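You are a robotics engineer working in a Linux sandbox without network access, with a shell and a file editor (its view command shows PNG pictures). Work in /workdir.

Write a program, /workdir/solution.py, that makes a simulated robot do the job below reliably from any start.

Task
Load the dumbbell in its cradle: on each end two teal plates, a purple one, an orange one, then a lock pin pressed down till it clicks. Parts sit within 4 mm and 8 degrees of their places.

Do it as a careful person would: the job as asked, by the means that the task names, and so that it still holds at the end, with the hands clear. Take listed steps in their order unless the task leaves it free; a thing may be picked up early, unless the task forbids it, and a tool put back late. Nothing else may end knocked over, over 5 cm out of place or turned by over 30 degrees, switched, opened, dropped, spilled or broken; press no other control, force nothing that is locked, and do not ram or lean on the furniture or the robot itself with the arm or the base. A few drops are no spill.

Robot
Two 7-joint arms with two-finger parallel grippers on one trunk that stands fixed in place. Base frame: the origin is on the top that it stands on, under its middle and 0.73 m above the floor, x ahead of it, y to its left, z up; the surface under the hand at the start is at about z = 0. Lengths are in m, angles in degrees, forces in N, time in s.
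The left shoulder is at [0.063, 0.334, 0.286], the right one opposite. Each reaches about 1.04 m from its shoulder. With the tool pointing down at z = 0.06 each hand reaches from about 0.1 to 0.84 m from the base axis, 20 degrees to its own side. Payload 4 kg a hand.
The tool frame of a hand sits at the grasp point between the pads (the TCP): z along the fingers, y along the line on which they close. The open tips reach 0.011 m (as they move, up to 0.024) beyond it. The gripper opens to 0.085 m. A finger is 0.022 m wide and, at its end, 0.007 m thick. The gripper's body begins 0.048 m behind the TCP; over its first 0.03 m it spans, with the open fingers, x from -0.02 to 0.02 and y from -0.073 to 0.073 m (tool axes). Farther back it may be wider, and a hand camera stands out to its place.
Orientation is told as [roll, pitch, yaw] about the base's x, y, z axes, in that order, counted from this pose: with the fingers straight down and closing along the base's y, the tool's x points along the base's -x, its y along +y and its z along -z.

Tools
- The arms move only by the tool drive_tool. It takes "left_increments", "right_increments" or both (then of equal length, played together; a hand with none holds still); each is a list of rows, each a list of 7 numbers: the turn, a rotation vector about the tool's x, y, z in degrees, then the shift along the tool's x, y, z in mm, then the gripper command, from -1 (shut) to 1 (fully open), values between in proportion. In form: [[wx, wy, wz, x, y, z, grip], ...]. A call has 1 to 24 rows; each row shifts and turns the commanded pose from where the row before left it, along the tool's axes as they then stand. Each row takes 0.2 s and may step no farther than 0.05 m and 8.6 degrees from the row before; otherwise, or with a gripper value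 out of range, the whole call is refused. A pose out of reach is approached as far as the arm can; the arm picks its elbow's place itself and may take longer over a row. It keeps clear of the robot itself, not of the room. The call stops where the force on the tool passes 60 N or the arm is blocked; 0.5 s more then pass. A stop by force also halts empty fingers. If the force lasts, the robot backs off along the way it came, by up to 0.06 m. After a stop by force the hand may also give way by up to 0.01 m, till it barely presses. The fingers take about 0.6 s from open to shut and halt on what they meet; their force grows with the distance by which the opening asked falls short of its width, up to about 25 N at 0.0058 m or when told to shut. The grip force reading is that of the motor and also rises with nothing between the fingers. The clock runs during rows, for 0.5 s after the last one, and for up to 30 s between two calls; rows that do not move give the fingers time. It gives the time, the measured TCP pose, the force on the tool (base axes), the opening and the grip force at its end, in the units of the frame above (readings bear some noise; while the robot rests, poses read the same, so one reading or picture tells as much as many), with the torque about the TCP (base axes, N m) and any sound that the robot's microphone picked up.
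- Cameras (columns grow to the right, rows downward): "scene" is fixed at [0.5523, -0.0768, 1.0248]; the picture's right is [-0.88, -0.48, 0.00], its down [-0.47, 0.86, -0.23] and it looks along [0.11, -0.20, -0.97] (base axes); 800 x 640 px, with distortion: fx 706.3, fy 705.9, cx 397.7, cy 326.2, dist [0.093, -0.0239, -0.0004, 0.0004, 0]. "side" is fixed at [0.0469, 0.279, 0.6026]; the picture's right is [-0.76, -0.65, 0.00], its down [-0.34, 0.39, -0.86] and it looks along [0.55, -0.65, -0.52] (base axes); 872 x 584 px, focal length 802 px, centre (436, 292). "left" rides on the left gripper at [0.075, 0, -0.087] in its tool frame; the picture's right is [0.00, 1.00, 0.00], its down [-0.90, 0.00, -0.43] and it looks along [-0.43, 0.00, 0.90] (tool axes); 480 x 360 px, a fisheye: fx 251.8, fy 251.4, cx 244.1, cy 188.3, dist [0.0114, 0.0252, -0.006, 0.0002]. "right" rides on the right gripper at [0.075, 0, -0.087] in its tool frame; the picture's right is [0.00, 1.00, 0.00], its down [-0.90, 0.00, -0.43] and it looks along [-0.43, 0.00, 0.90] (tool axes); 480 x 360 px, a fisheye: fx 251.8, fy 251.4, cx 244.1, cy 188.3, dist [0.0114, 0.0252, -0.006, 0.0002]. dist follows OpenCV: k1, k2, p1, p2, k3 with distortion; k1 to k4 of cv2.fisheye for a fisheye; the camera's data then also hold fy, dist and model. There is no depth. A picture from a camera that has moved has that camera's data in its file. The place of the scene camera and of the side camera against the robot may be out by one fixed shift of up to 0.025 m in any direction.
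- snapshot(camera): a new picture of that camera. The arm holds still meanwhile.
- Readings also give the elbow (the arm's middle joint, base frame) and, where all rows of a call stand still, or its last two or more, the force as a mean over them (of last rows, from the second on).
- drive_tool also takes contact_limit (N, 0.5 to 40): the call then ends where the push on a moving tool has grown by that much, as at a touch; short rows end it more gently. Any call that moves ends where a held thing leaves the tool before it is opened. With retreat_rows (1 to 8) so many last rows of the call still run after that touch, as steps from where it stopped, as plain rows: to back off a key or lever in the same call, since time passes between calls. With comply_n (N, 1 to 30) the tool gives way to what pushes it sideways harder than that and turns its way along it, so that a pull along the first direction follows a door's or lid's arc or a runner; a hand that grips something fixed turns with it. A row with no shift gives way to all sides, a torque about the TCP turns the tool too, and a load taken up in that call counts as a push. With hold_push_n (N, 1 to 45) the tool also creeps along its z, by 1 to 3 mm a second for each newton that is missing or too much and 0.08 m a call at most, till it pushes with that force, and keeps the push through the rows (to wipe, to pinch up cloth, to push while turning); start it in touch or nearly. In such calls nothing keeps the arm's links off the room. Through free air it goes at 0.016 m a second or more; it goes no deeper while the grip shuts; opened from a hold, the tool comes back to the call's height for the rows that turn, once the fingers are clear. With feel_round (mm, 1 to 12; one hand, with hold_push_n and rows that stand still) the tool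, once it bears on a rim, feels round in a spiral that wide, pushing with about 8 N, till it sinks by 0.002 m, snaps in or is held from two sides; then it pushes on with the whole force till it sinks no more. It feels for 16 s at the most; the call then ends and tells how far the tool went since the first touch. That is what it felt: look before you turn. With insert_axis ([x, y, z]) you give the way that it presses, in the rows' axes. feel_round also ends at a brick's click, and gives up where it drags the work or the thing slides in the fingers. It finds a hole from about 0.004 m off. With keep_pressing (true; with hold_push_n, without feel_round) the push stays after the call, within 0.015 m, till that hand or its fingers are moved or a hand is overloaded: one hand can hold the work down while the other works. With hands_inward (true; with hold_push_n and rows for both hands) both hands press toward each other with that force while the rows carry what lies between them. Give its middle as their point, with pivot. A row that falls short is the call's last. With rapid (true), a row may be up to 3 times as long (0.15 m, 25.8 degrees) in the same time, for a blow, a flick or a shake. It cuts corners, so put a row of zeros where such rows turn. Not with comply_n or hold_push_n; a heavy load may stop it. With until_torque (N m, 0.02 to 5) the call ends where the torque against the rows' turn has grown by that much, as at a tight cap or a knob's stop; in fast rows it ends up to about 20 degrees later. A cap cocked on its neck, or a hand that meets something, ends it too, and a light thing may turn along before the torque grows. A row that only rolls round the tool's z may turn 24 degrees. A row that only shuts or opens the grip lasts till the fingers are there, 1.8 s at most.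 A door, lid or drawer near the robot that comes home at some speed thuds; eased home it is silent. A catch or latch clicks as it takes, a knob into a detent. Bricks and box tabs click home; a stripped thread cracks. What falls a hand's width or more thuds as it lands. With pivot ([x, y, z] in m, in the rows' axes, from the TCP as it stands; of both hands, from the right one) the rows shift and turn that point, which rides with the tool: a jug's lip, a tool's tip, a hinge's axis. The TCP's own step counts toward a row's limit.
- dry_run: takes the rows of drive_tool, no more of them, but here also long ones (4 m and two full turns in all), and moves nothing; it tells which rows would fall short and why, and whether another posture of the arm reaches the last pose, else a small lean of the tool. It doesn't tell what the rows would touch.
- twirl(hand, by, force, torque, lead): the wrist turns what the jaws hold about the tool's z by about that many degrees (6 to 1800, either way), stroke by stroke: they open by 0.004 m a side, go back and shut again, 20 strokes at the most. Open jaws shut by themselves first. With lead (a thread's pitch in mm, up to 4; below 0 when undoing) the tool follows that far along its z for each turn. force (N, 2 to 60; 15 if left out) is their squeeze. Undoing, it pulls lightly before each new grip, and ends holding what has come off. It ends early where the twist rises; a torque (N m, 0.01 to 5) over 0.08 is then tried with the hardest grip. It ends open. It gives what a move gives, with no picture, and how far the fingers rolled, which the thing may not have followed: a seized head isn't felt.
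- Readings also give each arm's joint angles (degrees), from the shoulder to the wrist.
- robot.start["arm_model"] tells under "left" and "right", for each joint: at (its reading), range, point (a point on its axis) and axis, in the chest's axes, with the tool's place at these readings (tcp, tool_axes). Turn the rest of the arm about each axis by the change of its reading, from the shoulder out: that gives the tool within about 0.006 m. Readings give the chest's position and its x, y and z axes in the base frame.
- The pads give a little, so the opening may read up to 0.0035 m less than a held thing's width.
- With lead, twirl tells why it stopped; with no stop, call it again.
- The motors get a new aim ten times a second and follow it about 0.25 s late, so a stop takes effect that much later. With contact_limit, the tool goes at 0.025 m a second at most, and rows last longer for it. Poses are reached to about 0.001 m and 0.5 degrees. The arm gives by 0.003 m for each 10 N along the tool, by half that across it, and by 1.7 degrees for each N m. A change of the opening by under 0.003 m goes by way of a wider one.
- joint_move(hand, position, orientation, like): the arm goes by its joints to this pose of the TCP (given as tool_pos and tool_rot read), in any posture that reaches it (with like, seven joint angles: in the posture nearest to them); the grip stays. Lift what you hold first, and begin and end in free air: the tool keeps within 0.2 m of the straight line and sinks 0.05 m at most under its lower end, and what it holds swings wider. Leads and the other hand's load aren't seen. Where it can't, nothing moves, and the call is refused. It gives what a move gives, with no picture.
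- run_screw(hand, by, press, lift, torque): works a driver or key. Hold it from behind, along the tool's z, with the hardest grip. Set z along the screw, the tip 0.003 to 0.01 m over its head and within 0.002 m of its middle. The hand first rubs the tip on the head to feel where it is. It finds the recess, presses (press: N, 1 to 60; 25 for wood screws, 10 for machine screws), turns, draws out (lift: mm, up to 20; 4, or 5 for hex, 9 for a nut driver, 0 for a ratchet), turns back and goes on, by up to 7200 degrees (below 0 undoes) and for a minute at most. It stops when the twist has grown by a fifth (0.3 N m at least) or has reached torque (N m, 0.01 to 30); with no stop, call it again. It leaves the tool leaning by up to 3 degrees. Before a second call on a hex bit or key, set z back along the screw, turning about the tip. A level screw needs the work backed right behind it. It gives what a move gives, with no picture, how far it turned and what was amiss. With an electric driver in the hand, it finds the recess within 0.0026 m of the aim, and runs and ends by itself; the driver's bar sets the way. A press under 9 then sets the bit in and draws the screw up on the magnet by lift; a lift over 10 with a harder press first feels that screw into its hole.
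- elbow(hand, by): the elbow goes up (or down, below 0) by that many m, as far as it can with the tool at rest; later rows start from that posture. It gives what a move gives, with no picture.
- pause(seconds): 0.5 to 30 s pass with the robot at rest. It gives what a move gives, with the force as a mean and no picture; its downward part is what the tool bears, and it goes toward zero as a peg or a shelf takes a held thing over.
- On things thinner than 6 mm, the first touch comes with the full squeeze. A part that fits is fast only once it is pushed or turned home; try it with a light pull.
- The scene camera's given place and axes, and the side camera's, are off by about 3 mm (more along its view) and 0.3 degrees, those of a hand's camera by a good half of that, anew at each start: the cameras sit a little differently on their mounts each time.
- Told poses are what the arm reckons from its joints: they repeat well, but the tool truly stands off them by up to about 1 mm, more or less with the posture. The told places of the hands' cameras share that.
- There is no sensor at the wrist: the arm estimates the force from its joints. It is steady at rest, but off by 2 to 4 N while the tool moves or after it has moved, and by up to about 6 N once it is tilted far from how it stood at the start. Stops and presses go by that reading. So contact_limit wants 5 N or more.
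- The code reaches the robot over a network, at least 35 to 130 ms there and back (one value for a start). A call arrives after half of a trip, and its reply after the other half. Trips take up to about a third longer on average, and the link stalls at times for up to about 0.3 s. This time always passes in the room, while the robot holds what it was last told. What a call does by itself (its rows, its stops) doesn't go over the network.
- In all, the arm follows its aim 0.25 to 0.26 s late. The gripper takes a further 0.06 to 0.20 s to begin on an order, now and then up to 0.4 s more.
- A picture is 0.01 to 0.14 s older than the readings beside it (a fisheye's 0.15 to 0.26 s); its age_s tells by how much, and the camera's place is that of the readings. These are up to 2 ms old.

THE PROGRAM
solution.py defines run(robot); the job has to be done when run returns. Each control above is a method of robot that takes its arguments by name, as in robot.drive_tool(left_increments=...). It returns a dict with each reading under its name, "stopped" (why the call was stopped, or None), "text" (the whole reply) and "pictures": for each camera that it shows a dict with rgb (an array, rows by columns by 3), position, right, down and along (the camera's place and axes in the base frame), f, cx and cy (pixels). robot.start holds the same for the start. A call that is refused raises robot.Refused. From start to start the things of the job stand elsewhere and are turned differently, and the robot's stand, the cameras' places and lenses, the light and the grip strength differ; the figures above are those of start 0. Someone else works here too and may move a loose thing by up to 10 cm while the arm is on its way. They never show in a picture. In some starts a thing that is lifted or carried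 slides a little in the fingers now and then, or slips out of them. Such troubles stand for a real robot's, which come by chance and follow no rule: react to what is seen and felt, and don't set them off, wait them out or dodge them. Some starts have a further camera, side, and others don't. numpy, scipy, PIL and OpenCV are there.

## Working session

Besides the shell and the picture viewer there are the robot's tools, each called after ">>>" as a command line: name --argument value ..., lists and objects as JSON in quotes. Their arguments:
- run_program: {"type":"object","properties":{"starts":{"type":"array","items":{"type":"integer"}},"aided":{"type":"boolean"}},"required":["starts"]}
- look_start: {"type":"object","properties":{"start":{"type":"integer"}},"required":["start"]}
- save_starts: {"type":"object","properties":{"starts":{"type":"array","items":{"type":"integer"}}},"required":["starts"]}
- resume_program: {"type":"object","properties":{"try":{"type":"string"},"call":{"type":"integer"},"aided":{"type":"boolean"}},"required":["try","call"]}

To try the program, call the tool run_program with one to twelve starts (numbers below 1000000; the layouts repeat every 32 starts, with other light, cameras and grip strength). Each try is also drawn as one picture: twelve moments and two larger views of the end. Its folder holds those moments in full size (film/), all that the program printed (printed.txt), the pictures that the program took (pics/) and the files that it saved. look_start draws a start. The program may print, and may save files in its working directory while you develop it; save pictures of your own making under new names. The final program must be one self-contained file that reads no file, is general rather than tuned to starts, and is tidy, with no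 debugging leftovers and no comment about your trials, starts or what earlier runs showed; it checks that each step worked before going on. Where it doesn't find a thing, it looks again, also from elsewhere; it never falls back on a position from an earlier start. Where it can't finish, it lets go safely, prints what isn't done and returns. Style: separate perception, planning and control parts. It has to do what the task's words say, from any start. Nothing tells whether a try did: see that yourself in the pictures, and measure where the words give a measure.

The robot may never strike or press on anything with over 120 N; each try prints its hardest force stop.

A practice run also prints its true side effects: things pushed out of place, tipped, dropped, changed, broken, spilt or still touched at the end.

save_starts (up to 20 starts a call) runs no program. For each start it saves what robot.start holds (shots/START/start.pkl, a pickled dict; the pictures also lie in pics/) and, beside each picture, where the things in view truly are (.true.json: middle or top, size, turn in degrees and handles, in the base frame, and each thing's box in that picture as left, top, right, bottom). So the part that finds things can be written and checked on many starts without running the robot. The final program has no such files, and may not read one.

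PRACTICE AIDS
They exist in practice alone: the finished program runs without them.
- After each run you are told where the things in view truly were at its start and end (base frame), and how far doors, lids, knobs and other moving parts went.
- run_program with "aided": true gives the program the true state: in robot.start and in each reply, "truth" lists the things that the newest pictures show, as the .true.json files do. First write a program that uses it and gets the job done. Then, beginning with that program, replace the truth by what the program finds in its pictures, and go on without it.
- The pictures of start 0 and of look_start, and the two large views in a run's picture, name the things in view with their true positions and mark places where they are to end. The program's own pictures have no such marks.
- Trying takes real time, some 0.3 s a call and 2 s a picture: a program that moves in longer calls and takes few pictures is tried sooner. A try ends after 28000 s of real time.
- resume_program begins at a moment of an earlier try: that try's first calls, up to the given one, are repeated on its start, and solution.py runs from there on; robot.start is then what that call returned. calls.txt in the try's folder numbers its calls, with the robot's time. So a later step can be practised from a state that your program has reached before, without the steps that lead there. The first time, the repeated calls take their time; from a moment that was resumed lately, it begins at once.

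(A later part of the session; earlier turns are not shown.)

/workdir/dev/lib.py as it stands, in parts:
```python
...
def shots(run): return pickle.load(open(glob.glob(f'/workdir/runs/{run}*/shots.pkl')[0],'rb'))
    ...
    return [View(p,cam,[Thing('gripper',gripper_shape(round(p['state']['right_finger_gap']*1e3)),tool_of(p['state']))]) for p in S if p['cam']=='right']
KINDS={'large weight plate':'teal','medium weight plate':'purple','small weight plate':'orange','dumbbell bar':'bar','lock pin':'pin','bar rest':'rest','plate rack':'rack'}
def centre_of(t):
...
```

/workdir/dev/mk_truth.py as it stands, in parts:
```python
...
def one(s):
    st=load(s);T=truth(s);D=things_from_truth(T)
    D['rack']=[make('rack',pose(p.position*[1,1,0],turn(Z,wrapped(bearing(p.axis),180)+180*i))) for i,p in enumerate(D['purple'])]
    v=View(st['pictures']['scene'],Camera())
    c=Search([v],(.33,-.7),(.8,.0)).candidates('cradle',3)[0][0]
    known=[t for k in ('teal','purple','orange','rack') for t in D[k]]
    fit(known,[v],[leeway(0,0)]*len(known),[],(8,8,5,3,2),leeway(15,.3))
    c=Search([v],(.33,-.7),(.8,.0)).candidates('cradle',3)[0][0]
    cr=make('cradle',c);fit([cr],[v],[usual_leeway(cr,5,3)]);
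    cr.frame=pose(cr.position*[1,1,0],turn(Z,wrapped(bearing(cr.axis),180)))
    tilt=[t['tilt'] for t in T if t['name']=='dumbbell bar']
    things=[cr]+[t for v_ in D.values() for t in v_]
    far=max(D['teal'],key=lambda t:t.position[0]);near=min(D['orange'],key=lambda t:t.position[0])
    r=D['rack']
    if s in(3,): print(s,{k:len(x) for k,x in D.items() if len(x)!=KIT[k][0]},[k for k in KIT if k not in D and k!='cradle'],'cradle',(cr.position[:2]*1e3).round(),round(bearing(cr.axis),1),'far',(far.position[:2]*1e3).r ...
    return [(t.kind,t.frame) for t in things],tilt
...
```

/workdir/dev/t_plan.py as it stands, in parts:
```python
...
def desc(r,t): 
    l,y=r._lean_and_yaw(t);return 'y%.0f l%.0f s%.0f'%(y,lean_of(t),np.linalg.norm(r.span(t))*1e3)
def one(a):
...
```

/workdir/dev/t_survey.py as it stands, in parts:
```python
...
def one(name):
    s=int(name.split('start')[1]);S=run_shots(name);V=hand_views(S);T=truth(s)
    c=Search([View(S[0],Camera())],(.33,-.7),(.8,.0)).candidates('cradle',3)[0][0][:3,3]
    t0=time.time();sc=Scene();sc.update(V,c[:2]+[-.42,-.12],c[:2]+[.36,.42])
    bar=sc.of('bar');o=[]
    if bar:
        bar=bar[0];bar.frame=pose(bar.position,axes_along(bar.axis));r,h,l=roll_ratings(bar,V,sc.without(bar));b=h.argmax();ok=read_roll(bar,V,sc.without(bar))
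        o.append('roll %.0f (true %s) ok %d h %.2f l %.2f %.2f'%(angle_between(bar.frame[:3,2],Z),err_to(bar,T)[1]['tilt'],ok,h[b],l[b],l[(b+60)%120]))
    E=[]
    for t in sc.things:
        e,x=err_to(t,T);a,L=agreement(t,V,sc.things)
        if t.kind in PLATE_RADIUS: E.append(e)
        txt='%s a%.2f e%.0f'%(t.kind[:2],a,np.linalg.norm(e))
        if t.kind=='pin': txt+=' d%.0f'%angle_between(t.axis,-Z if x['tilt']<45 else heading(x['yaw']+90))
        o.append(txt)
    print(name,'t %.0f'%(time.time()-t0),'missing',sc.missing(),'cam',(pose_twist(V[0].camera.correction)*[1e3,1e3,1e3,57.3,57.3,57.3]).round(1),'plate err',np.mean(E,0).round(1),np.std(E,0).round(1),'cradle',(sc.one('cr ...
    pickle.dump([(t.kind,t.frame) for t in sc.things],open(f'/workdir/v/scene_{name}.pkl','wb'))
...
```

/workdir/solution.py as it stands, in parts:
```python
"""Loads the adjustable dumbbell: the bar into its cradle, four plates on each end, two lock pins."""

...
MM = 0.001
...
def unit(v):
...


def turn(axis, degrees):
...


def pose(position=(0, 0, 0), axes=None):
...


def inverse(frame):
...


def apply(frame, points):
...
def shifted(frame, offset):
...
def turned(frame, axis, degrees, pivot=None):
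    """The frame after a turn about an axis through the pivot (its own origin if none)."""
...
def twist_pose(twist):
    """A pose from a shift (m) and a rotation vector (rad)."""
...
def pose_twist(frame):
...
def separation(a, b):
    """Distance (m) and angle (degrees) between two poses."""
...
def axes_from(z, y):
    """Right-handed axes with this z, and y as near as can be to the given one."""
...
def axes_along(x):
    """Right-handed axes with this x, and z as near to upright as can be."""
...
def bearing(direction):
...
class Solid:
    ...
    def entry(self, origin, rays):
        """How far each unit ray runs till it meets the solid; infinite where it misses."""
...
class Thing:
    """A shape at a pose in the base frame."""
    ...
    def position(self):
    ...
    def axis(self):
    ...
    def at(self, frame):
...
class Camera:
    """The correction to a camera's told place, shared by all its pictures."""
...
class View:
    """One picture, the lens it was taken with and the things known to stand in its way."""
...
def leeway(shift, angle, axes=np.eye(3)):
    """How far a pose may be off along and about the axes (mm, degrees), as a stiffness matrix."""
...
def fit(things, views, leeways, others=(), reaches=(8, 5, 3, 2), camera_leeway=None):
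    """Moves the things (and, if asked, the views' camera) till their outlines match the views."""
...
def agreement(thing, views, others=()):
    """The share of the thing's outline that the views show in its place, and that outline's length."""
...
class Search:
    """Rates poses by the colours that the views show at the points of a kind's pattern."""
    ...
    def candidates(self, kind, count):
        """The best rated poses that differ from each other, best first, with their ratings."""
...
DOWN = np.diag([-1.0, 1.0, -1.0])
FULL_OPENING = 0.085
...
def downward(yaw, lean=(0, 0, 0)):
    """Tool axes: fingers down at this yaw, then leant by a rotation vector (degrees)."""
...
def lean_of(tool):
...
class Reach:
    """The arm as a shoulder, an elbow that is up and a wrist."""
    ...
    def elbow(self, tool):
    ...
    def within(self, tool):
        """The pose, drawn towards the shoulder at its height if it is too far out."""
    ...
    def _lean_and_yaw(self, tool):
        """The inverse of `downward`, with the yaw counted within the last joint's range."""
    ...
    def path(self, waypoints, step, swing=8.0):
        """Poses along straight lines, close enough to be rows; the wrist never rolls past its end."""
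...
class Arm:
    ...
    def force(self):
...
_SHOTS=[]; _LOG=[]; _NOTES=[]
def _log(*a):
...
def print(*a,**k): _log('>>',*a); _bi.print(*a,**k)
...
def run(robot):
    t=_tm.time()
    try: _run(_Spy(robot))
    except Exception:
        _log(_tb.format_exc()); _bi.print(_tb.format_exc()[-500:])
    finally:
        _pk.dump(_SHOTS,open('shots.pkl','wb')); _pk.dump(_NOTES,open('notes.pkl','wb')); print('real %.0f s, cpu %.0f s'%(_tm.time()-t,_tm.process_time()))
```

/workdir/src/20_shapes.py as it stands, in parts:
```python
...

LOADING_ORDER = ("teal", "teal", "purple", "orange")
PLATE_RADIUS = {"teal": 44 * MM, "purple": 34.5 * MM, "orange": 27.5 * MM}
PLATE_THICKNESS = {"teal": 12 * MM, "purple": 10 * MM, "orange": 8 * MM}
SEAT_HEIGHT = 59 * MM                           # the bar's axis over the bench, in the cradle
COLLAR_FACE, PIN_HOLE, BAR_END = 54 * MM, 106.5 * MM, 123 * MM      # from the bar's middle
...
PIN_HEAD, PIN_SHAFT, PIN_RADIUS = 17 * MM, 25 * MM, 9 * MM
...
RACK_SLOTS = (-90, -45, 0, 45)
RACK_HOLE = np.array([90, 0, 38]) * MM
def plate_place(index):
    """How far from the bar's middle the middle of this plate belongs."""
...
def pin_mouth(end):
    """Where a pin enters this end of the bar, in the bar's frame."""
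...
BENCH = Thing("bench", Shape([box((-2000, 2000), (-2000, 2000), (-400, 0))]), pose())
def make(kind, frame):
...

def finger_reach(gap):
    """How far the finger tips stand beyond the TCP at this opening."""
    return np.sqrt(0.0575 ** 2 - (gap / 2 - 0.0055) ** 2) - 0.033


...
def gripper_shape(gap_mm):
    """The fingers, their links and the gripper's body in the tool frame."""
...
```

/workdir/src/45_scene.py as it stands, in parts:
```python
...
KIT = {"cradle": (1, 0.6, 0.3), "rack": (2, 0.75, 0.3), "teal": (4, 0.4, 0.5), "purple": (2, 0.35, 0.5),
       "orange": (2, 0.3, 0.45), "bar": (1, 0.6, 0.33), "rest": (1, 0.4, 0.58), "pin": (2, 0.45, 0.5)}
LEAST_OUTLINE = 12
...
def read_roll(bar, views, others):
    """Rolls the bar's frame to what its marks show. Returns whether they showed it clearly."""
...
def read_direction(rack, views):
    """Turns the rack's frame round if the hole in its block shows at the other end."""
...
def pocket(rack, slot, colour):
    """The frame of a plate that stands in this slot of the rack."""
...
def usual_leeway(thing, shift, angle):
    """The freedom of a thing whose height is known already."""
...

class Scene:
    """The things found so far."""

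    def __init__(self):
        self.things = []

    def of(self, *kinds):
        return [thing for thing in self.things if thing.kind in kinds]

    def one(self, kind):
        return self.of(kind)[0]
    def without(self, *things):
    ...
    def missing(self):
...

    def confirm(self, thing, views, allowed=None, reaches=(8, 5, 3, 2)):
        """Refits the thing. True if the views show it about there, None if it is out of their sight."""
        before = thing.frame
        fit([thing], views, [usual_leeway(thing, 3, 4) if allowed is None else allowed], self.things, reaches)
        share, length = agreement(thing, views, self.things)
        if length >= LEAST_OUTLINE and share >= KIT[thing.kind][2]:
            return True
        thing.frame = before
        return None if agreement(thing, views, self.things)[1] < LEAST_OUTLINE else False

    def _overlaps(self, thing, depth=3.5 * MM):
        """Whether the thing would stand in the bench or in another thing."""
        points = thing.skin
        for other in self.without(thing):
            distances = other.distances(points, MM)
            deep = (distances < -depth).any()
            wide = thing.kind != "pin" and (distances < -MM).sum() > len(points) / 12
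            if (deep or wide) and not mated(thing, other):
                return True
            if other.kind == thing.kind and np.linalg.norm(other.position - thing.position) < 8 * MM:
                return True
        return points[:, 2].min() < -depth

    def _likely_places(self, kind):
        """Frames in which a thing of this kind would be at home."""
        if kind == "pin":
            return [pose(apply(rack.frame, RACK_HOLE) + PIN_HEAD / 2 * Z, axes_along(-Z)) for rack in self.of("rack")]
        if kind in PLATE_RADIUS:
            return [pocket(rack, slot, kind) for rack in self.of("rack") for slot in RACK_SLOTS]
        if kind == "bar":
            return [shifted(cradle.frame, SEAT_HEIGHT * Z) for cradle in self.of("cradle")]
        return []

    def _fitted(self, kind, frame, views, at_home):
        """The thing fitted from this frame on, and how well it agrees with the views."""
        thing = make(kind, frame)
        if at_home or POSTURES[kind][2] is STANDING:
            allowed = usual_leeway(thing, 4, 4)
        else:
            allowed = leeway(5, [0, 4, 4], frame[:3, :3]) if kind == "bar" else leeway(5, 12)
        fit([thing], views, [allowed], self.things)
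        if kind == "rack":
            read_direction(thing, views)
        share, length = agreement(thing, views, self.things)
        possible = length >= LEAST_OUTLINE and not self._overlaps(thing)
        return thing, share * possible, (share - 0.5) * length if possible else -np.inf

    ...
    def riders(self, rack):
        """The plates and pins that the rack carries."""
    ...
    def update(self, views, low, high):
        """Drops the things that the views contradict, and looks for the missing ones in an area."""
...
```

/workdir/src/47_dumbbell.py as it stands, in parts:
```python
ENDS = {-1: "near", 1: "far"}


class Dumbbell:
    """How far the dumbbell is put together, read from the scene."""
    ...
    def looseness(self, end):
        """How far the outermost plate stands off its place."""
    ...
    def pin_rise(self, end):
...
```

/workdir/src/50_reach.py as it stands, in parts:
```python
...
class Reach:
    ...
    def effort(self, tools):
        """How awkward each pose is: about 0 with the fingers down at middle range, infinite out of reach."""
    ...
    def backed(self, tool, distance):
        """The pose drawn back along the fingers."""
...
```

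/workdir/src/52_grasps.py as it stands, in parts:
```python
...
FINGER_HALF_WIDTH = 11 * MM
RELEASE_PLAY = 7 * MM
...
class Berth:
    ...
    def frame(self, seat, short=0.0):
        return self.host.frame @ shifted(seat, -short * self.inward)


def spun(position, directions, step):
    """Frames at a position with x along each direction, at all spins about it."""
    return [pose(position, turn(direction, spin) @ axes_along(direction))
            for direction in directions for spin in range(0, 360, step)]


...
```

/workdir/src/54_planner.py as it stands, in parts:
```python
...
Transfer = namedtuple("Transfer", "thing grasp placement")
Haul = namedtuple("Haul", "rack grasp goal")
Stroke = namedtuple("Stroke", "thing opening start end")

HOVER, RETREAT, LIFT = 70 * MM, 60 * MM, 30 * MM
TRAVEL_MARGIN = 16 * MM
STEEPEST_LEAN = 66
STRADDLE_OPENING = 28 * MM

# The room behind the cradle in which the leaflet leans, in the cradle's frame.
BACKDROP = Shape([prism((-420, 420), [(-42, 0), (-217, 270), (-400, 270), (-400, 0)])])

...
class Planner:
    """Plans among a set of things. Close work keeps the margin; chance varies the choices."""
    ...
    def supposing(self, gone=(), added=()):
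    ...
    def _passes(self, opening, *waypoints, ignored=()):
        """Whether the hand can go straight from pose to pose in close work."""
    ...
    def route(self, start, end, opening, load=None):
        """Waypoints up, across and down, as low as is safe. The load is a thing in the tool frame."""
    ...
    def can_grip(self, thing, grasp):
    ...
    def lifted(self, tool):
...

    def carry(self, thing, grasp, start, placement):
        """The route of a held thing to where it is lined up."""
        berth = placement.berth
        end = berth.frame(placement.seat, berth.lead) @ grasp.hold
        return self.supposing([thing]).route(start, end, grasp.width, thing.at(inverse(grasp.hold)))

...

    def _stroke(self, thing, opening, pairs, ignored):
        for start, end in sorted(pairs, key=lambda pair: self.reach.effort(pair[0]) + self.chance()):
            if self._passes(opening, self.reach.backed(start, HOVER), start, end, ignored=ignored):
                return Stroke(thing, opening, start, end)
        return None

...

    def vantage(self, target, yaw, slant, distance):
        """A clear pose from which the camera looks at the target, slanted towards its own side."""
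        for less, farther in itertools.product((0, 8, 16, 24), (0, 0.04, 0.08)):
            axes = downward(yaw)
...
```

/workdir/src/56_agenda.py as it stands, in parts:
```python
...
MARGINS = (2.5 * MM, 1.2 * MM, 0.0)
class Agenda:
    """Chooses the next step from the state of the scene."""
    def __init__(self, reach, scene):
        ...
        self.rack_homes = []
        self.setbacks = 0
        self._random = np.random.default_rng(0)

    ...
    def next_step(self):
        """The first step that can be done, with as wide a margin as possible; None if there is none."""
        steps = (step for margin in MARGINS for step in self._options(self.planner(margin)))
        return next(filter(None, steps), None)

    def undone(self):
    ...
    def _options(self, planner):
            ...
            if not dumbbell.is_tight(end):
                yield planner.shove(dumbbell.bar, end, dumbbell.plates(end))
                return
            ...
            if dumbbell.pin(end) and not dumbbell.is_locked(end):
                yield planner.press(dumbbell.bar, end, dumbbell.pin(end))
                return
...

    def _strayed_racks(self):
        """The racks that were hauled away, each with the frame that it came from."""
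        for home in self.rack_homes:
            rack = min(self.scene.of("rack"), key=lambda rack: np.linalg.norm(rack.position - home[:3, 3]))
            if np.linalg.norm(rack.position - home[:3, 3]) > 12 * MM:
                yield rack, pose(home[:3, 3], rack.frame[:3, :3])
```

```bash
cd /workdir
python3 - <<'E'
import re
p='/workdir/src/45_scene.py'; s=open(p).read()
old=s[s.index('    def confirm(self, thing, views'):s.index('    def _overlaps(')]
new='''    def confirm(self, thing, views, allowed=None, guesses=None, load=(), reaches=(8, 5, 3, 2)):
        """Refits the thing, from its own frame or the best of some guesses; its load moves along.

        True if the views show it about there, False if they don't, None if it is out of their sight.
        """
        allowed = usual_leeway(thing, 3, 4) if allowed is None else allowed
        others, found = self.without(thing), []
        for frame in guesses or [thing.frame]:
            trial = thing.at(frame)
            fit([trial], views, [allowed], others, reaches)
            share, length = agreement(trial, views, others)
            if length >= LEAST_OUTLINE and share >= KIT[thing.kind][2]:
                found.append(((share - 0.25) * length, trial.frame))
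        if not found:
            return None if agreement(thing, views, others)[1] < LEAST_OUTLINE else False
        displace([thing, *load], max(found, key=lambda entry: entry[0])[1])
        return True

    def confirm_held(self, thing, tool, views):
        """Refits a thing that is in the fingers, where it may have slid down or swung."""
        axes = axes_from(tool[:3, 1], Z)
        swing = 0 if thing.kind in PLATE_RADIUS else 5
        guesses = [shifted(thing.frame, -slide * MM * axes[:, 1]) for slide in (0, 8, 16)]
        return self.confirm(thing, views, leeway([1.5, 6, 0.5], [0.5, 0.5, swing], axes), guesses,
                            reaches=(12, 8, 5, 3, 2))

    def examine_bar(self, views):
        """Refits the bar in all its freedoms. Returns whether the views show its roll clearly."""
        bar = self.one("bar")
        self.confirm(bar, views, leeway(4, [0, 3, 3], bar.frame[:3, :3]))
        return read_roll(bar, views, self.without(bar))

'''
s=s.replace(old,new)
s=s.replace('''class Scene:
    """The things found so far."""
''','''def displace(things, frame):
    """Moves the things as one, so that the first comes into the frame."""
    motion = frame @ inverse(things[0].frame)
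    for thing in things:
        thing.frame = motion @ thing.frame


class Scene:
    """The things found so far."""
''')
old=s[s.index('    def _likely_places('):s.index('    def _fitted(')]
new='''    def _likely_places(self, kind):
        """Frames in which a thing of this kind would be at home."""
        racks, ends = self.of("rack"), list(itertools.product(self.of("bar"), ENDS))
        if kind == "pin":
            mouths = [apply(rack.frame, RACK_HOLE) for rack in racks]
            mouths += [apply(bar.frame, pin_mouth(end)) + rise * MM * Z for bar, end in ends for rise in (0, 5)]
            return [pose(mouth + PIN_HEAD / 2 * Z, axes_along(-Z)) for mouth in mouths]
        if kind in PLATE_RADIUS:
            return ([pocket(rack, slot, kind) for rack in racks for slot in RACK_SLOTS]
                    + [bar.frame @ pose([end * along, 0, -PLATE_SAG]) for bar, end in ends
                       for along in np.arange(plate_place(0), BAR_END, 6 * MM)])
        if kind == "bar":
            return [shifted(cradle.frame, SEAT_HEIGHT * Z) for cradle in self.of("cradle")]
        return []

'''
s=s.replace(old,new)
s=s.replace('''        if kind == "rack":
            read_direction(thing, views)
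''','''        if kind == "rack":
            read_direction(thing, views)
        if kind == "cradle" and thing.axis[0] < 0:
            thing.frame = turned(thing.frame, Z, 180)
''')
open(p,'w').write(s)

p='/workdir/src/20_shapes.py'; s=open(p).read()
s=s.replace('''LOADING_ORDER = (''','''ENDS = {-1: "near", 1: "far"}
LOADING_ORDER = (''')
s=s.replace('''SEAT_HEIGHT = 59''','''PLATE_SAG = 1 * MM                              # a plate's middle under the axis of its sleeve
SEAT_HEIGHT = 59''')
open(p,'w').write(s)

p='/workdir/src/47_dumbbell.py'; s=open(p).read()
s=s.replace('''ENDS = {-1: "near", 1: "far"}


''','')
s+='''
    def parts(self):
        return [part for end in ENDS for part in (*self.plates(end), self.pin(end)) if part]

    def square_up(self):
        """Gives a seated bar the pose that the notches leave it."""
        if self.seated:
            self.bar.frame = self.cradle.frame @ pose([self.offset[0], 0, SEAT_HEIGHT])

    def refit(self, views):
        """Refits the cradle, the bar in it and the parts on the bar. Returns those that are not there."""
        scene, parts, axes = self.scene, self.parts(), self.cradle.frame[:3, :3]
        scene.confirm(self.cradle, views, usual_leeway(self.cradle, 1, 0.2), load=[self.bar, *parts] * self.in_cradle)
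        if not self.seated:
            return []
        verdicts = [scene.confirm(self.bar, views, leeway([1.5, 0, 0], 0, axes), load=parts)]
        verdicts += [scene.confirm(part, views, leeway([0.3, 0.3, 1], [2, 2, 0], axes) if part.kind == "pin" else
                                   leeway([2, 0.1, 0.1], [0, 1, 1], axes)) for part in parts]
        return [thing for thing, verdict in zip([self.bar, *parts], verdicts) if verdict is False]
'''
open(p,'w').write(s)

p='/workdir/src/54_planner.py'; s=open(p).read()
s=s.replace('''Stroke = namedtuple("Stroke", "thing opening start end")
''','''# A push from start to end, which should take the thing to its home.
Stroke = namedtuple("Stroke", "thing home opening start end force")
''')
old=s[s.index('    def _stroke('):s.index('    def vantage(')]
new='''    def _clearest(self, pairs, opening, ignored):
        """The easiest of some straight strokes that the hand can make."""
        for start, end in sorted(pairs, key=lambda pair: self.reach.effort(pair[0]) + self.chance()):
            if self._passes(opening, self.reach.backed(start, HOVER), start, end, ignored=ignored):
                return start, end
        return None

    def shove(self, dumbbell, end):
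        """Pushes the plates of one end home with the sides of the fingers, astride the sleeve.

        A bar that stands out to this end is pushed on till it is in the middle of the cradle.
        """
        bar, plates = dumbbell.bar, dumbbell.plates(end)
        home, loose = plate_place(len(plates) - 1), dumbbell.looseness(end)
        behind = PLATE_THICKNESS[plates[-1].kind] / 2 + FINGER_HALF_WIDTH
        pairs = []
        for spin, flip in itertools.product(range(-40, 41, 10), (1, -1)):
            axes = turn(X, spin) @ axes_from(-Z, flip * Y)
            pairs.append([bar.frame @ pose(axes @ [0, 0, 7 * MM - finger_reach(STRADDLE_OPENING)]
                                           + end * (middle + behind) * X, axes)
                          for middle in (home + max(loose, 0) + 9 * MM, home)])
        stroke = self._clearest(pairs, STRADDLE_OPENING, plates)
        overrun = SHOVE_OVERRUN + np.clip(end * dumbbell.offset[0], 0, 3 * MM)
        return stroke and Stroke(plates[-1], shifted(plates[-1].frame, -end * loose * bar.axis), STRADDLE_OPENING,
                                 stroke[0], shifted(stroke[1], -end * overrun * bar.axis), SHOVE_FORCE)

    def press(self, dumbbell, end):
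        """Presses a pin down with the tips of the shut fingers, clear of the plates."""
        bar, pin, rise = dumbbell.bar, dumbbell.pin(end), dumbbell.pin_rise(end)
        top = pin_mouth(end) + PIN_HEAD * Z + end * 4.5 * MM * X
        pairs = []
        for spin, flip in itertools.product((0, -8, 8, -16, 16), (1, -1)):
            axes = turn(X, spin) @ axes_from(-Z, flip * Y)
            pairs.append([bar.frame @ pose(top + above * Z - finger_reach(0) * axes[:, 2], axes)
                          for above in (max(rise, 5 * MM) + 8 * MM, 0)])
        stroke = self._clearest(pairs, 0.0, [pin])
        return stroke and Stroke(pin, shifted(pin.frame, -rise * Z), 0.0,
                                 stroke[0], shifted(stroke[1], -PRESS_OVERRUN * Z), PRESS_FORCE)

'''
s=s.replace(old,new)
s=s.replace('''STRADDLE_OPENING = 28 * MM
''','''STRADDLE_OPENING = 28 * MM
SHOVE_OVERRUN, SHOVE_FORCE = 2 * MM, 18
PRESS_OVERRUN, PRESS_FORCE = 12 * MM, 35
''')
s=s.replace('''    def carry(self, thing, grasp, start, placement):
        """The route of a held thing to where it is lined up."""
        berth = placement.berth
        end = berth.frame(placement.seat, berth.lead) @ grasp.hold
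''','''    def carry(self, thing, grasp, start, placement):
        """The route of a held thing to a little above where it is lined up."""
        berth = placement.berth
        end = self.reach.within(shifted(berth.frame(placement.seat, berth.lead) @ grasp.hold, HEADROOM * Z))
''')
s=s.replace("HOVER, RETREAT, LIFT = 70 * MM, 60 * MM, 30 * MM","HOVER, RETREAT, LIFT, HEADROOM = 70 * MM, 60 * MM, 30 * MM, 12 * MM")
open(p,'w').write(s)

p='/workdir/src/56_agenda.py'; s=open(p).read()
s=s.replace("planner.shove(dumbbell.bar, end, dumbbell.plates(end))","planner.shove(dumbbell, end)").replace("planner.press(dumbbell.bar, end, dumbbell.pin(end))","planner.press(dumbbell, end)")
open(p,'w').write(s)
E
cat > src/60_arm.py <<'E'
# ======================================================================================
# Control, part 1: one arm
# ======================================================================================

class Trouble(Exception):
    """A step did not go as planned."""


def between(start, end, share):
    return start @ twist_pose(share * pose_twist(inverse(start) @ end))


class Arm:
    """Moves one hand in the base frame. `aim` is the pose last commanded."""

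    MAX_ROWS = 24

    def __init__(self, robot, hand):
        self.robot, self.hand = robot, hand
        self.reply = robot.start
        self.reach = Reach(robot.start, hand)
        self.camera = Camera()
        self.aim = self.tool
        self.opening = self.gap
        self.clicks = 0

    def _read(self, name):
        return np.array(self.reply[f"{self.hand}_{name}"], float)

    @property
    def tool(self):
        axes = Rotation.from_euler("xyz", self._read("tool_rot"), degrees=True).as_matrix()
        return pose(self._read("tool_pos"), axes @ DOWN)

    @property
    def gap(self):
        return float(self._read("finger_gap"))

    def _row(self, start, end):
        twist = pose_twist(inverse(start) @ end)
        command = np.clip(2 * self.opening / FULL_OPENING - 1, -1, 1)
        return [float(value) for value in (*np.degrees(twist[3:]), *(twist[:3] / MM), command)]

    def _aim_after_stop(self, poses):
        """A stop leaves the aim on the rows' line, as far along as the tool got."""
        tool = self.tool
        passed = [between(start, end, share) for start, end in zip(poses, poses[1:])
                  for share in np.linspace(0, 1, 26)]
        nearest = min(passed, key=lambda frame: np.linalg.norm(frame[:3, 3] - tool[:3, 3]))
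        off, askew = separation(nearest, tool)
        return nearest if off < 3 * MM and askew < 2 else tool

    def _drive(self, poses, **options):
        """Drives through the poses, one row each. Returns why it stopped early, or None."""
        for first in range(0, len(poses), self.MAX_ROWS):
            batch = [self.aim, *poses[first:first + self.MAX_ROWS]]
            rows = [self._row(start, end) for start, end in zip(batch, batch[1:])]
            self.reply = self.robot.drive_tool(**{f"{self.hand}_increments": rows}, **options)
            self.clicks += "click" in self.reply["text"].lower()
            if self.reply["stopped"]:
                self.aim = self._aim_after_stop(batch)
                return self.reply["stopped"]
            self.aim = batch[-1]
        return None

    def move(self, *waypoints, step=30 * MM, rest=0):
        """Moves through free air, then stands still for some rows."""
        poses = self.reach.path([self.aim, *waypoints], step)
        if not rest and all(np.allclose(frame, self.aim, atol=1e-4) for frame in poses):
            return
        stopped = self._drive(poses + poses[-1:] * rest)
        if stopped:
            raise Trouble(f"the {self.hand} arm was stopped: {stopped}")
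        off, askew = separation(self.tool, self.aim)
        if off > 8 * MM or askew > 4:
            self.aim = self.tool
            raise Trouble(f"the {self.hand} arm fell short by {off / MM:.0f} mm and {askew:.0f} degrees")

    def feel(self, *waypoints, force, step=5 * MM):
        """Moves slowly till it meets that force. Returns how far short of the last waypoint it ended."""
        way = [self.aim, *waypoints]
        self._drive(self.reach.path(way, step, swing=3), contact_limit=force)
        return (way[-1] - self.tool)[:3, 3] @ unit((way[-1] - way[-2])[:3, 3])

    def feel_round(self, direction, force):
        """From a touch on a rim, feels round for the hole and pushes in."""
        self._drive([self.aim] * 3, hold_push_n=force, feel_round=5,
                    insert_axis=[float(value) for value in direction @ self.aim[:3, :3]])
        self.aim = self.tool

    def set_opening(self, opening):
        self.opening = opening
        self._drive([self.aim])

    def raise_elbow(self):
        self.reply = self.robot.elbow(hand=self.hand, by=0.2)

    def trim(self):
        """At rest, takes up half of the lag between aim and tool; the rest is friction, which varies."""
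        self.aim = between(self.aim, self.tool, 0.5)

    def look(self):
        """A picture from the hand's camera; the arm has to be at rest."""
        self.trim()
        picture = self.robot.snapshot(camera=self.hand)["pictures"][self.hand]
        return View(picture, self.camera, [Thing("gripper", gripper_shape(round(self.gap / MM)), self.tool)])
E
cat > src/70_skills.py <<'E'
# ======================================================================================
# Control, part 2: carrying out the steps, and checking each
# ======================================================================================

STILL_ROWS = 3
TOUCH_FORCE, HAUL_FORCE = 10, 30
SEATING_OVERRUN = 3 * MM
INSERTION_TRIES = 4


class Worker:
    """Does the agenda's steps with one arm and keeps the scene up to date."""

    def __init__(self, arm, scene, agenda):
        self.arm, self.reach, self.scene, self.agenda = arm, arm.reach, scene, agenda
        self.taken = None               # the transfer under way, and the tool's pose at its grip

    def perform(self, step):
        {Transfer: self._transfer, Haul: self._haul, Stroke: self._stroke}[type(step)](*step)

    # ---- getting about and looking

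    def _follow(self, route, opening):
        if route is None:
            raise Trouble("there is no free way for the hand")
        self.arm.move(route[0])
        self.arm.opening = opening
        self.arm.move(*route[1:-1], step=45 * MM)
        self.arm.move(route[-1], rest=STILL_ROWS)

    def travel(self, tool, opening, planner=None):
        self._follow((planner or self.agenda.planner()).route(self.arm.aim, tool, opening), opening)

    def look_from(self, sights, planner=None):
        """Pictures for the sights (target, yaw, slant, distance) that the hand can take safely."""
        planner, views = planner or self.agenda.planner(), []
        for tool in (planner.vantage(*sight) for sight in sights):
            if tool is not None:
                self.travel(tool, FULL_OPENING, planner)
                views.append(self.arm.look())
        return views

    def examine_bar(self, slant):
        """Looks at the bar from both its sides. Returns whether that showed its roll."""
        bar = self.scene.one("bar")
        views = self.look_from([(bar.position, bearing(bar.axis) + side, slant, 0.22) for side in (90, 270)])
        if Dumbbell(self.scene).in_cradle:
            self.scene.confirm(self.scene.one("cradle"), views)
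        clear = bool(views) and self.scene.examine_bar(views)
        Dumbbell(self.scene).square_up()
        return clear

    def _check(self, thing, view):
        """Refits a thing that should stand in view, with what it stands in or carries."""
        dumbbell = Dumbbell(self.scene)
        if thing is dumbbell.cradle or dumbbell.seated and thing in (dumbbell.bar, *dumbbell.parts()):
            gone = dumbbell.refit([view])
        elif thing.kind == "rack":
            gone = [thing] * (self.scene.confirm(thing, [view], load=self.scene.riders(thing)) is False)
        else:
            gone = [thing] * (thing is not BENCH and self.scene.confirm(thing, [view]) is False)
        if gone:
            raise Trouble(f"the {name_of(gone[0])} is not where it should be")

    # ---- gripping

    def _descend(self, tool):
        if self.arm.feel(self.reach.backed(tool, 0.6 * HOVER), tool, force=TOUCH_FORCE) > 2.5 * MM:
            raise Trouble("the fingers met something on their way down")

    def _take(self, thing, grasp):
        self.travel(self.reach.backed(thing.frame @ grasp.stance, HOVER), grasp.opening)
        self._check(thing, self.arm.look())
        if not self.agenda.planner(-MM).can_grip(thing, grasp):
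            raise Trouble(f"the {name_of(thing)} lies too badly for this grip")
        self._descend(thing.frame @ grasp.stance)
        self.arm.set_opening(0)
        if abs(self.arm.gap + MM - grasp.width) > 3.5 * MM:
            self.arm.set_opening(grasp.opening)
            raise Trouble(f"the fingers did not close on the {name_of(thing)}")

    def _withdraw(self):
        self.arm.move(self.reach.backed(self.arm.aim, RETREAT), step=15 * MM, rest=STILL_ROWS)

    def _let_go(self, opening):
        self.arm.set_opening(opening)
        self.taken = None
        self._withdraw()

    def _grasp_as_seen(self, thing, grasp, view):
        """The grasp, corrected for how the thing now sits in the fingers."""
        thing.frame = self.arm.tool @ inverse(grasp.hold)
        if self.arm.gap < grasp.width / 2 or self.scene.confirm_held(thing, self.arm.tool, [view]) is False:
            raise Trouble(f"the {name_of(thing)} is not in the fingers as it should be")
        return grasp._replace(hold=inverse(thing.frame) @ self.arm.tool)

    # ---- the steps

    def _transfer(self, thing, grasp, placement):
        self._take(thing, grasp)
        self.taken = Transfer(thing, grasp, placement), self.arm.aim
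        planner = self.agenda.planner()
        self.arm.move(planner.lifted(self.arm.aim), step=10 * MM)
        self._follow(planner.carry(thing, grasp, self.arm.aim, placement), 0)
        berth, seat = placement.berth, placement.seat
        short = self._insert(thing, grasp, berth, seat)
        self._let_go(grasp.width + RELEASE_PLAY)
        thing.frame = berth.resting(seat, short)
        if thing.kind == "bar":
            self.examine_bar(35)
        else:
            self._check(thing, self.arm.look())

    def _insert(self, thing, grasp, berth, seat):
        """Takes the held thing into its seat. Returns how far short of the seat it is."""
        for attempt in range(INSERTION_TRIES):
            view = self.arm.look()
            grasp = self._grasp_as_seen(thing, grasp, view)
            self._check(berth.host, view)
            plans = (self.agenda.planner(margin).placement(thing, grasp, berth, seat) for margin in MARGINS)
            placement = next(filter(None, plans), None)
            if placement is None:
                raise Trouble(f"the {name_of(thing)} sits too badly in the fingers")
            aimed = placement.short or -SEATING_OVERRUN
            start, goal = (berth.frame(seat, short) @ grasp.hold for short in (berth.lead, aimed))
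            self.arm.move(start, step=10 * MM, rest=2)
            self.arm.trim()
            short = aimed + self.arm.feel(goal, force=berth.force, step=3 * MM)
            if short > berth.slack + MM and attempt and thing.kind != "bar":
                inward = unit((goal - start)[:3, 3])
                self.arm.feel_round(inward, berth.force)
                short = aimed + (goal - self.arm.tool)[:3, 3] @ inward
            if short <= berth.slack + MM:
                return short
            self.arm.move(shifted(self.arm.aim, (berth.lead - short) * unit((start - goal)[:3, 3])),
                          step=10 * MM, rest=STILL_ROWS)
        raise Trouble(f"the {name_of(thing)} would not go into its place")

    def _haul(self, rack, grasp, goal):
        self.agenda.note_haul(rack)
        self._take(rack, grasp)
        start = self.arm.tool
        short = self.arm.feel(goal @ grasp.stance, force=HAUL_FORCE)
        displace([rack, *self.scene.riders(rack)], shifted(rack.frame, (self.arm.tool - start)[:3, 3] * [1, 1, 0]))
        self._let_go(grasp.opening)
        self._check(rack, self.arm.look())
        if short > 10 * MM:
            raise Trouble("the rack would not slide")

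    def _stroke(self, thing, home, opening, start, end, force):
        self.travel(self.reach.backed(start, HOVER), opening)
        self._descend(start)
        self.arm.feel(end, force=force, step=3 * MM)
        self.arm.move(shifted(self.arm.aim, 5 * MM * unit((start - end)[:3, 3])), step=5 * MM)
        self._withdraw()
        thing.frame = home
        self._check(thing, self.arm.look())

    def recover(self):
        """Puts back what the hand still holds, and gets the hand clear."""
        if self.taken and self.arm.gap > self.taken[0].grasp.width / 2:
            (thing, grasp, _), tool = self.taken
            planner = self.agenda.planner().supposing([thing])
            self._follow(planner.route(self.arm.aim, planner.lifted(tool), grasp.width,
                                       thing.at(inverse(grasp.hold))), 0)
            self.arm.feel(tool, force=TOUCH_FORCE, step=3 * MM)
            thing.frame = tool @ inverse(grasp.stance)
            self._let_go(grasp.opening)
        else:
            self.taken = None
            self.arm.set_opening(self.arm.gap + RELEASE_PLAY)
            self._withdraw()
E
cat > src/80_job.py <<'E'
# ======================================================================================
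# The job
# ======================================================================================

IDLE_PLACE = (0.35, 0.35, 0.38)
SAFE_HEIGHT = 0.33
# Poses of the working hand that leave the scene camera a free view of the bench.
PARKING_POSES = [pose((0.27, -0.36, SAFE_HEIGHT), downward(90)), pose((0.30, -0.12, SAFE_HEIGHT), downward(90))]
WORK_AREA = ((0.33, -0.7), (0.8, 0.0))
# What the hand's camera looks at, from the cradle: x, y, the tool's yaw, the slant and the distance.
SURVEY_SIGHTS = [(-0.15, 0.12, 90, 22, 0.33), (0.15, 0.12, 90, 22, 0.33), (0.0, 0.10, 180, 12, 0.30),
                 (0.19, 0.18, 270, 15, 0.31), (0.0, 0.16, 270, 20, 0.33), (-0.19, 0.18, 270, 15, 0.31)]
SURVEY_AREA = ((-0.42, -0.12), (0.36, 0.42))
SURVEY_SHIFTS = [(0, 0, 0), (0.04, -0.05, 25), (-0.05, 0.05, -25)]
MOST_STEPS, MOST_SETBACKS = 70, 12


class Job:
    """Looks, plans and works till the dumbbell is loaded or nothing more can be done."""

    def __init__(self, robot):
        self.robot, self.scene = robot, Scene()
        self.idle_arm, self.arm = Arm(robot, "left"), Arm(robot, "right")
        self.agenda = Agenda(self.arm.reach, self.scene)
        self.worker = Worker(self.arm, self.scene, self.agenda)
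        self.shifts = itertools.cycle(SURVEY_SHIFTS)

    def _make_room(self):
        self.idle_arm.move(pose(IDLE_PLACE, self.idle_arm.aim[:3, :3]), step=45 * MM)
        self.arm.move(shifted(self.arm.aim, max(SAFE_HEIGHT - self.arm.aim[2, 3], 0) * Z))
        self.arm.raise_elbow()

    def _sight_cradle(self):
        """The cradle as the scene camera shows it, which is only roughly in its place."""
        for parking in PARKING_POSES:
            self.arm.move(parking, step=45 * MM)
            view = View(self.robot.snapshot(camera="scene")["pictures"]["scene"], Camera())
            for frame, rating in Search([view], *WORK_AREA).candidates("cradle", 3)[:1]:
                if rating >= KIT["cradle"][1]:
                    return make("cradle", frame if frame[0, 0] > 0 else turned(frame, Z, 180))
        raise Trouble("the cradle is not in sight")

    def _survey(self):
        """Finds all the things of the job, looking again from elsewhere while one is missing."""
        known_bars = self.scene.of("bar")
        for _ in SURVEY_SHIFTS:
            cradle = self.scene.one("cradle") if self.scene.of("cradle") else self._sight_cradle()
            planner = Planner(self.arm.reach, self.scene.things or [cradle], MARGINS[0])
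            dx, dy, twist = next(self.shifts)
            views = self.worker.look_from([(cradle.position + (x + dx, y + dy, 0), yaw + twist, slant, distance)
                                           for x, y, yaw, slant, distance in SURVEY_SIGHTS], planner)
            self.scene.update(views, *(cradle.position[:2] + corner for corner in SURVEY_AREA))
            if not self.scene.missing():
                break
        else:
            raise Trouble("not found: " + ", ".join(self.scene.missing()))
        if self.scene.of("bar") != known_bars and not self.scene.examine_bar(views):
            self.worker.examine_bar(45)
        Dumbbell(self.scene).square_up()

    def _work(self):
        """Does steps till there is none left that a fresh survey bears out."""
        self._survey()
        surveyed = True
        while self.agenda.steps_taken < MOST_STEPS:
            step = self.agenda.next_step()
            if step:
                self.worker.perform(step)
            elif not surveyed:
                self._survey()
            elif self.agenda.undone():
                raise Trouble("no way was found to go on")
            else:
                return
            surveyed = not step

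    def run(self):
        """Returns what is not done, in words."""
        self._make_room()
        while self.agenda.setbacks < MOST_SETBACKS:
            try:
                if self.agenda.setbacks:
                    self.worker.recover()
                self._work()
                break
            except Trouble as trouble:
                print(f"Setback: {trouble}.")
                self.agenda.setbacks += 1
        self.worker.travel(PARKING_POSES[0], FULL_OPENING)
        return self.agenda.undone()


def run(robot):
    undone = Job(robot).run()
    print("Not done: " + "; ".join(undone) + "." if undone else "The dumbbell is loaded and locked.")
E
python3 - <<'E'
p='/workdir/src/56_agenda.py'; s=open(p).read()
s=s.replace('''        self.setbacks = 0
''','''        self.steps_taken = self.setbacks = 0
''')
s=s.replace('''        steps = (step for margin in MARGINS for step in self._options(self.planner(margin)))
        return next(filter(None, steps), None)
''','''        self.steps_taken += 1
        steps = (step for margin in MARGINS for step in self._options(self.planner(margin)))
        return next(filter(None, steps), None)

    def note_haul(self, rack):
        """Remembers where a rack stood before it was first hauled."""
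        if all(rack is not self._rack_from(home) for home in self.rack_homes):
            self.rack_homes.append(rack.frame)
''')
s=s.replace('''    def _strayed_racks(self):''','''    def _rack_from(self, home):
        return min(self.scene.of("rack"), key=lambda rack: np.linalg.norm(rack.position - home[:3, 3]))

    def _strayed_racks(self):''')
s=s.replace('''            rack = min(self.scene.of("rack"), key=lambda rack: np.linalg.norm(rack.position - home[:3, 3]))
            if np''','''            rack = self._rack_from(home)
            if np''')
open(p,'w').write(s)
p='/workdir/src/20_shapes.py'; s=open(p).read()
s=s.replace('''def finger_reach(gap):''','''def name_of(thing):
    return f"{thing.kind} plate" if thing.kind in PLATE_RADIUS else thing.kind


def finger_reach(gap):''')
open(p,'w').write(s)
p='/workdir/src/52_grasps.py'; s=open(p).read()
s=s.replace('''        return self.host.frame @ shifted(seat, -short * self.inward)
''','''        return self.host.frame @ shifted(seat, -short * self.inward)

    def resting(self, seat, short):
        """Where a thing comes to rest that is let go short of its seat."""
        if self.host.kind != "bar":
            return self.frame(seat)
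        return shifted(self.frame(seat, short), -PLATE_SAG * abs(self.inward[0]) * Z)
''')
open(p,'w').write(s)
E
cat > dev/trace.py <<'E'
def _wrap(cls,name,before=None,after=None):
    f=getattr(cls,name)
    def g(self,*a,**k):
        c=before(self,*a,**k) if before else None
        r=f(self,*a,**k)
        if after: after(self,r,c,*a,**k)
        return r
    setattr(cls,name,g)
def _mm(v): return np.round(np.asarray(v)*1e3,1).tolist()
_KINDS={'large weight plate':'teal','medium weight plate':'purple','small weight plate':'orange','dumbbell bar':'bar','lock pin':'pin','bar rest':'rest','plate rack':'rack'}
def _err(t):
    T=_SHOTS[-1].get('truth') if _SHOTS else None
    c=[x for x in T or [] if _KINDS.get(x['name'])==t.kind]
    if not c: return ''
    m=t.position+{'pin':.0125*t.axis,'rest':.0185*Z,'rack':.019*Z}.get(t.kind,0)
    x=min(c,key=lambda x:np.linalg.norm(m-x['centre']))
    return 'err %s tilt %s'%(_mm(m-x['centre']),x['tilt'])
def _ydesc(r,t): return 'y%.0f l%.0f'%(r._lean_and_yaw(t)[1],lean_of(t))
def _b_perform(self,step):
    t=step[0];d=''
    if isinstance(step,Transfer):
        p=step.placement;d='-> %s %s|%s short %.0f cost %.1f'%(p.berth.host.kind,_ydesc(self.reach,t.frame@step.grasp.stance),_ydesc(self.reach,p.berth.frame(p.seat)@step.grasp.hold),p.short*1e3,step.grasp.cost)
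    _log('STEP',type(step).__name__,t.kind,_mm(t.position),d,'cpu %.0f'%_tm.process_time())
    _NOTES.append(('step',len(_SHOTS),[(x.kind,x.frame.copy()) for x in self.scene.things],self.arm.camera.correction.copy(),list(self.agenda.rack_homes)))
_wrap(Worker,'perform',_b_perform)
def _b_confirm(self,t,views,*a,**k):
    _NOTES.append(('confirm',len(_SHOTS),[(x.kind,x.frame.copy()) for x in self.things],views[0].camera.correction.copy(),self.things.index(t)));return t.frame.copy()
def _a_confirm(self,r,c,t,views,*a,**k):
    sh,L=agreement(t,views,self.without(t))
    _log('    confirm',t.kind,r,'a%.2f/%.0f'%(sh,L),'moved',_mm(t.position-c[:3,3]),'%.1fdeg'%separation(c,t.frame)[1],_err(t))
_wrap(Scene,'confirm',_b_confirm,_a_confirm)
def _a_update(self,r,c,views,*a):
    _log('SURVEY missing',self.missing(),' | '.join('%s %s %s'%(t.kind,np.round(t.position*1e3).astype(int).tolist(),('ax%s'%t.axis.round(2).tolist()) if t.kind in('pin','bar') else '') for t in self.things),'cpu %.0f'%_tm.process_time())
    _NOTES.append(('survey',len(_SHOTS),[(x.kind,x.frame.copy()) for x in self.things],views[0].camera.correction.copy(),len(views)))
_wrap(Scene,'update',None,_a_update)
_wrap(Scene,'examine_bar',None,lambda self,r,c,*a:_log('    examine_bar',r,'roll %.0f'%Dumbbell(self).roll,'offset',_mm(Dumbbell(self).offset),_err(self.one('bar'))))
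_wrap(Arm,'feel',None,lambda self,r,c,*a,**k:_log('    feel short %.1f'%(r*1e3)))
E
python3 dev/build.py --dev && python3 -m pyflakes solution.py 2>&1 | head
```

```text
2172 lines
python3.13: No module named pyflakes
```

>>> run_program --starts '[11,22]' --aided true

```text
start 11: the program ran to its end; ended at 83 s after 49 calls; force stops 0; side effects: db bar is still touched; picture: runs/010_start11/film.png
truly, at the start (base frame, m): dumbbell bar middle [0.574, -0.353, 0.032], turned 177.0 degrees; large weight plate middle [0.328, -0.251, 0.054], turned -99.0 degrees; large weight plate middle [0.417, -0.266, 0.054], turned -99.0 degrees; medium weight plate middle [0.373, -0.259, 0.044], turned -99.0 degrees; small weight plate middle [0.284, -0.244, 0.037], turned -99.0 degrees; large weight plate middle [0.713, -0.249, 0.054], turned -95.0 degrees; large weight plate middle [0.848, -0.262, 0.054], turned -95.0 degrees; medium weight plate middle [0.758, -0.253, 0.044], turned -95.0 degrees; small weight plate middle [0.803, -0.257, 0.037], turned -95.0 degrees; lock pin middle [0.528, -0.258, 0.021], turned 99.0 degrees; lock pin middle [0.722, -0.426, 0.021], turned 75.0 degrees; dumbbell leaflet middle [0.53, -0.741, 0.133], turned -173.0 degrees; bar rest middle [0.574, -0.353, 0.019], turned 177.0 degrees; plate rack middle [0.373, -0.259, 0.019], turned 171.0 degrees
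truly, at the end (base frame, m): dumbbell bar middle [0.589, -0.466, 0.099], turned -180.0 degrees; large weight plate middle [0.328, -0.251, 0.054], turned -99.0 degrees; large weight plate middle [0.417, -0.266, 0.054], turned -99.0 degrees; medium weight plate middle [0.373, -0.259, 0.044], turned -99.0 degrees; small weight plate middle [0.284, -0.244, 0.037], turned -99.0 degrees; large weight plate middle [0.713, -0.249, 0.054], turned -95.0 degrees; large weight plate middle [0.848, -0.262, 0.054], turned -95.0 degrees; medium weight plate middle [0.758, -0.253, 0.044], turned -95.0 degrees; small weight plate middle [0.803, -0.257, 0.037], turned -95.0 degrees; lock pin middle [0.528, -0.258, 0.021], turned 99.0 degrees; lock pin middle [0.463, -0.273, 0.033], turned 42.0 degrees; bar rest middle [0.574, -0.355, 0.019], turned 177.0 degrees; dumbbell leaflet middle [0.53, -0.741, 0.133], turned -173.0 degrees; plate rack middle [0.758, -0.253, 0.019], turned 175.0 degrees; plate rack middle [0.373, -0.259, 0.019], turned 171.0 degrees; top knob middle [0.955, -0.475, 0.008], turned 180.0 degrees
1980, in _insert
    self._check(berth.host, view)
    ~~~~~~~~~~~^^^^^^^^^^^^^^^^^^
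  File "solution.py", line 1918, in _check
    gone = dumbbell.refit([view])
  File "solution.py", line 1157, in refit
    scene.confirm(self.cradle, views, usual_leeway(self.cradle, 1, 0.2), load=[self.bar, *parts] * self.in_cradle)
                                                                              ~~~~~~~~~~~~~~~~~~~^~~~~~~~~~~~~~~~
TypeError: can't multiply sequence by non-int of type 'numpy.bool'

real 118 s, cpu 15 s

start 22: the program ran to its end; ended at 62 s after 35 calls; force stops 0; side effects: db bar is still touched; picture: runs/010_start22/film.png
truly, at the start (base frame, m): dumbbell bar middle [0.581, -0.309, 0.032], turned 177.0 degrees; large weight plate middle [0.299, -0.221, 0.054], turned -85.0 degrees; large weight plate middle [0.389, -0.213, 0.054], turned -85.0 degrees; medium weight plate middle [0.344, -0.217, 0.044], turned -85.0 degrees; small weight plate middle [0.255, -0.225, 0.037], turned -85.0 degrees; large weight plate middle [0.674, -0.219, 0.054], turned -91.0 degrees; large weight plate middle [0.809, -0.221, 0.054], turned -91.0 degrees; medium weight plate middle [0.719, -0.22, 0.044], turned -91.0 degrees; small weight plate middle [0.764, -0.221, 0.037], turned -91.0 degrees; lock pin middle [0.391, -0.323, 0.021], turned 144.0 degrees; lock pin middle [0.749, -0.284, 0.021], turned 19.0 degrees; dumbbell leaflet middle [0.483, -0.659, 0.133], turned 168.0 degrees; bar rest middle [0.581, -0.309, 0.019], turned 177.0 degrees; plate rack middle [0.344, -0.217, 0.019], turned -175.0 degrees
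truly, at the end (base frame, m): dumbbell bar middle [0.541, -0.415, 0.098], turned 180.0 degrees; large weight plate middle [0.299, -0.221, 0.054], turned -85.0 degrees; large weight plate middle [0.389, -0.213, 0.054], turned -85.0 degrees; medium weight plate middle [0.344, -0.217, 0.044], turned -85.0 degrees; small weight plate middle [0.255, -0.225, 0.037], turned -85.0 degrees; large weight plate middle [0.674, -0.219, 0.054], turned -91.0 degrees; large weight plate middle [0.809, -0.221, 0.054], turned -91.0 degrees; medium weight plate middle [0.719, -0.22, 0.044], turned -91.0 degrees; small weight plate middle [0.764, -0.221, 0.037], turned -91.0 degrees; lock pin middle [0.391, -0.323, 0.021], turned 144.0 degrees; lock pin middle [0.749, -0.284, 0.021], turned 19.0 degrees; bar rest middle [0.581, -0.309, 0.019], turned 177.0 degrees; dumbbell leaflet middle [0.483, -0.659, 0.133], turned 168.0 degrees; plate rack middle [0.719, -0.22, 0.019], turned 179.0 degrees; plate rack middle [0.344, -0.217, 0.019], turned -175.0 degrees; top knob middle [0.905, -0.425, 0.008], turned 180.0 degrees
1980, in _insert
    self._check(berth.host, view)
    ~~~~~~~~~~~^^^^^^^^^^^^^^^^^^
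  File "solution.py", line 1918, in _check
    gone = dumbbell.refit([view])
  File "solution.py", line 1157, in refit
    scene.confirm(self.cradle, views, usual_leeway(self.cradle, 1, 0.2), load=[self.bar, *parts] * self.in_cradle)
                                                                              ~~~~~~~~~~~~~~~~~~~^~~~~~~~~~~~~~~~
TypeError: can't multiply sequence by non-int of type 'numpy.bool'

real 88 s, cpu 14 s
```

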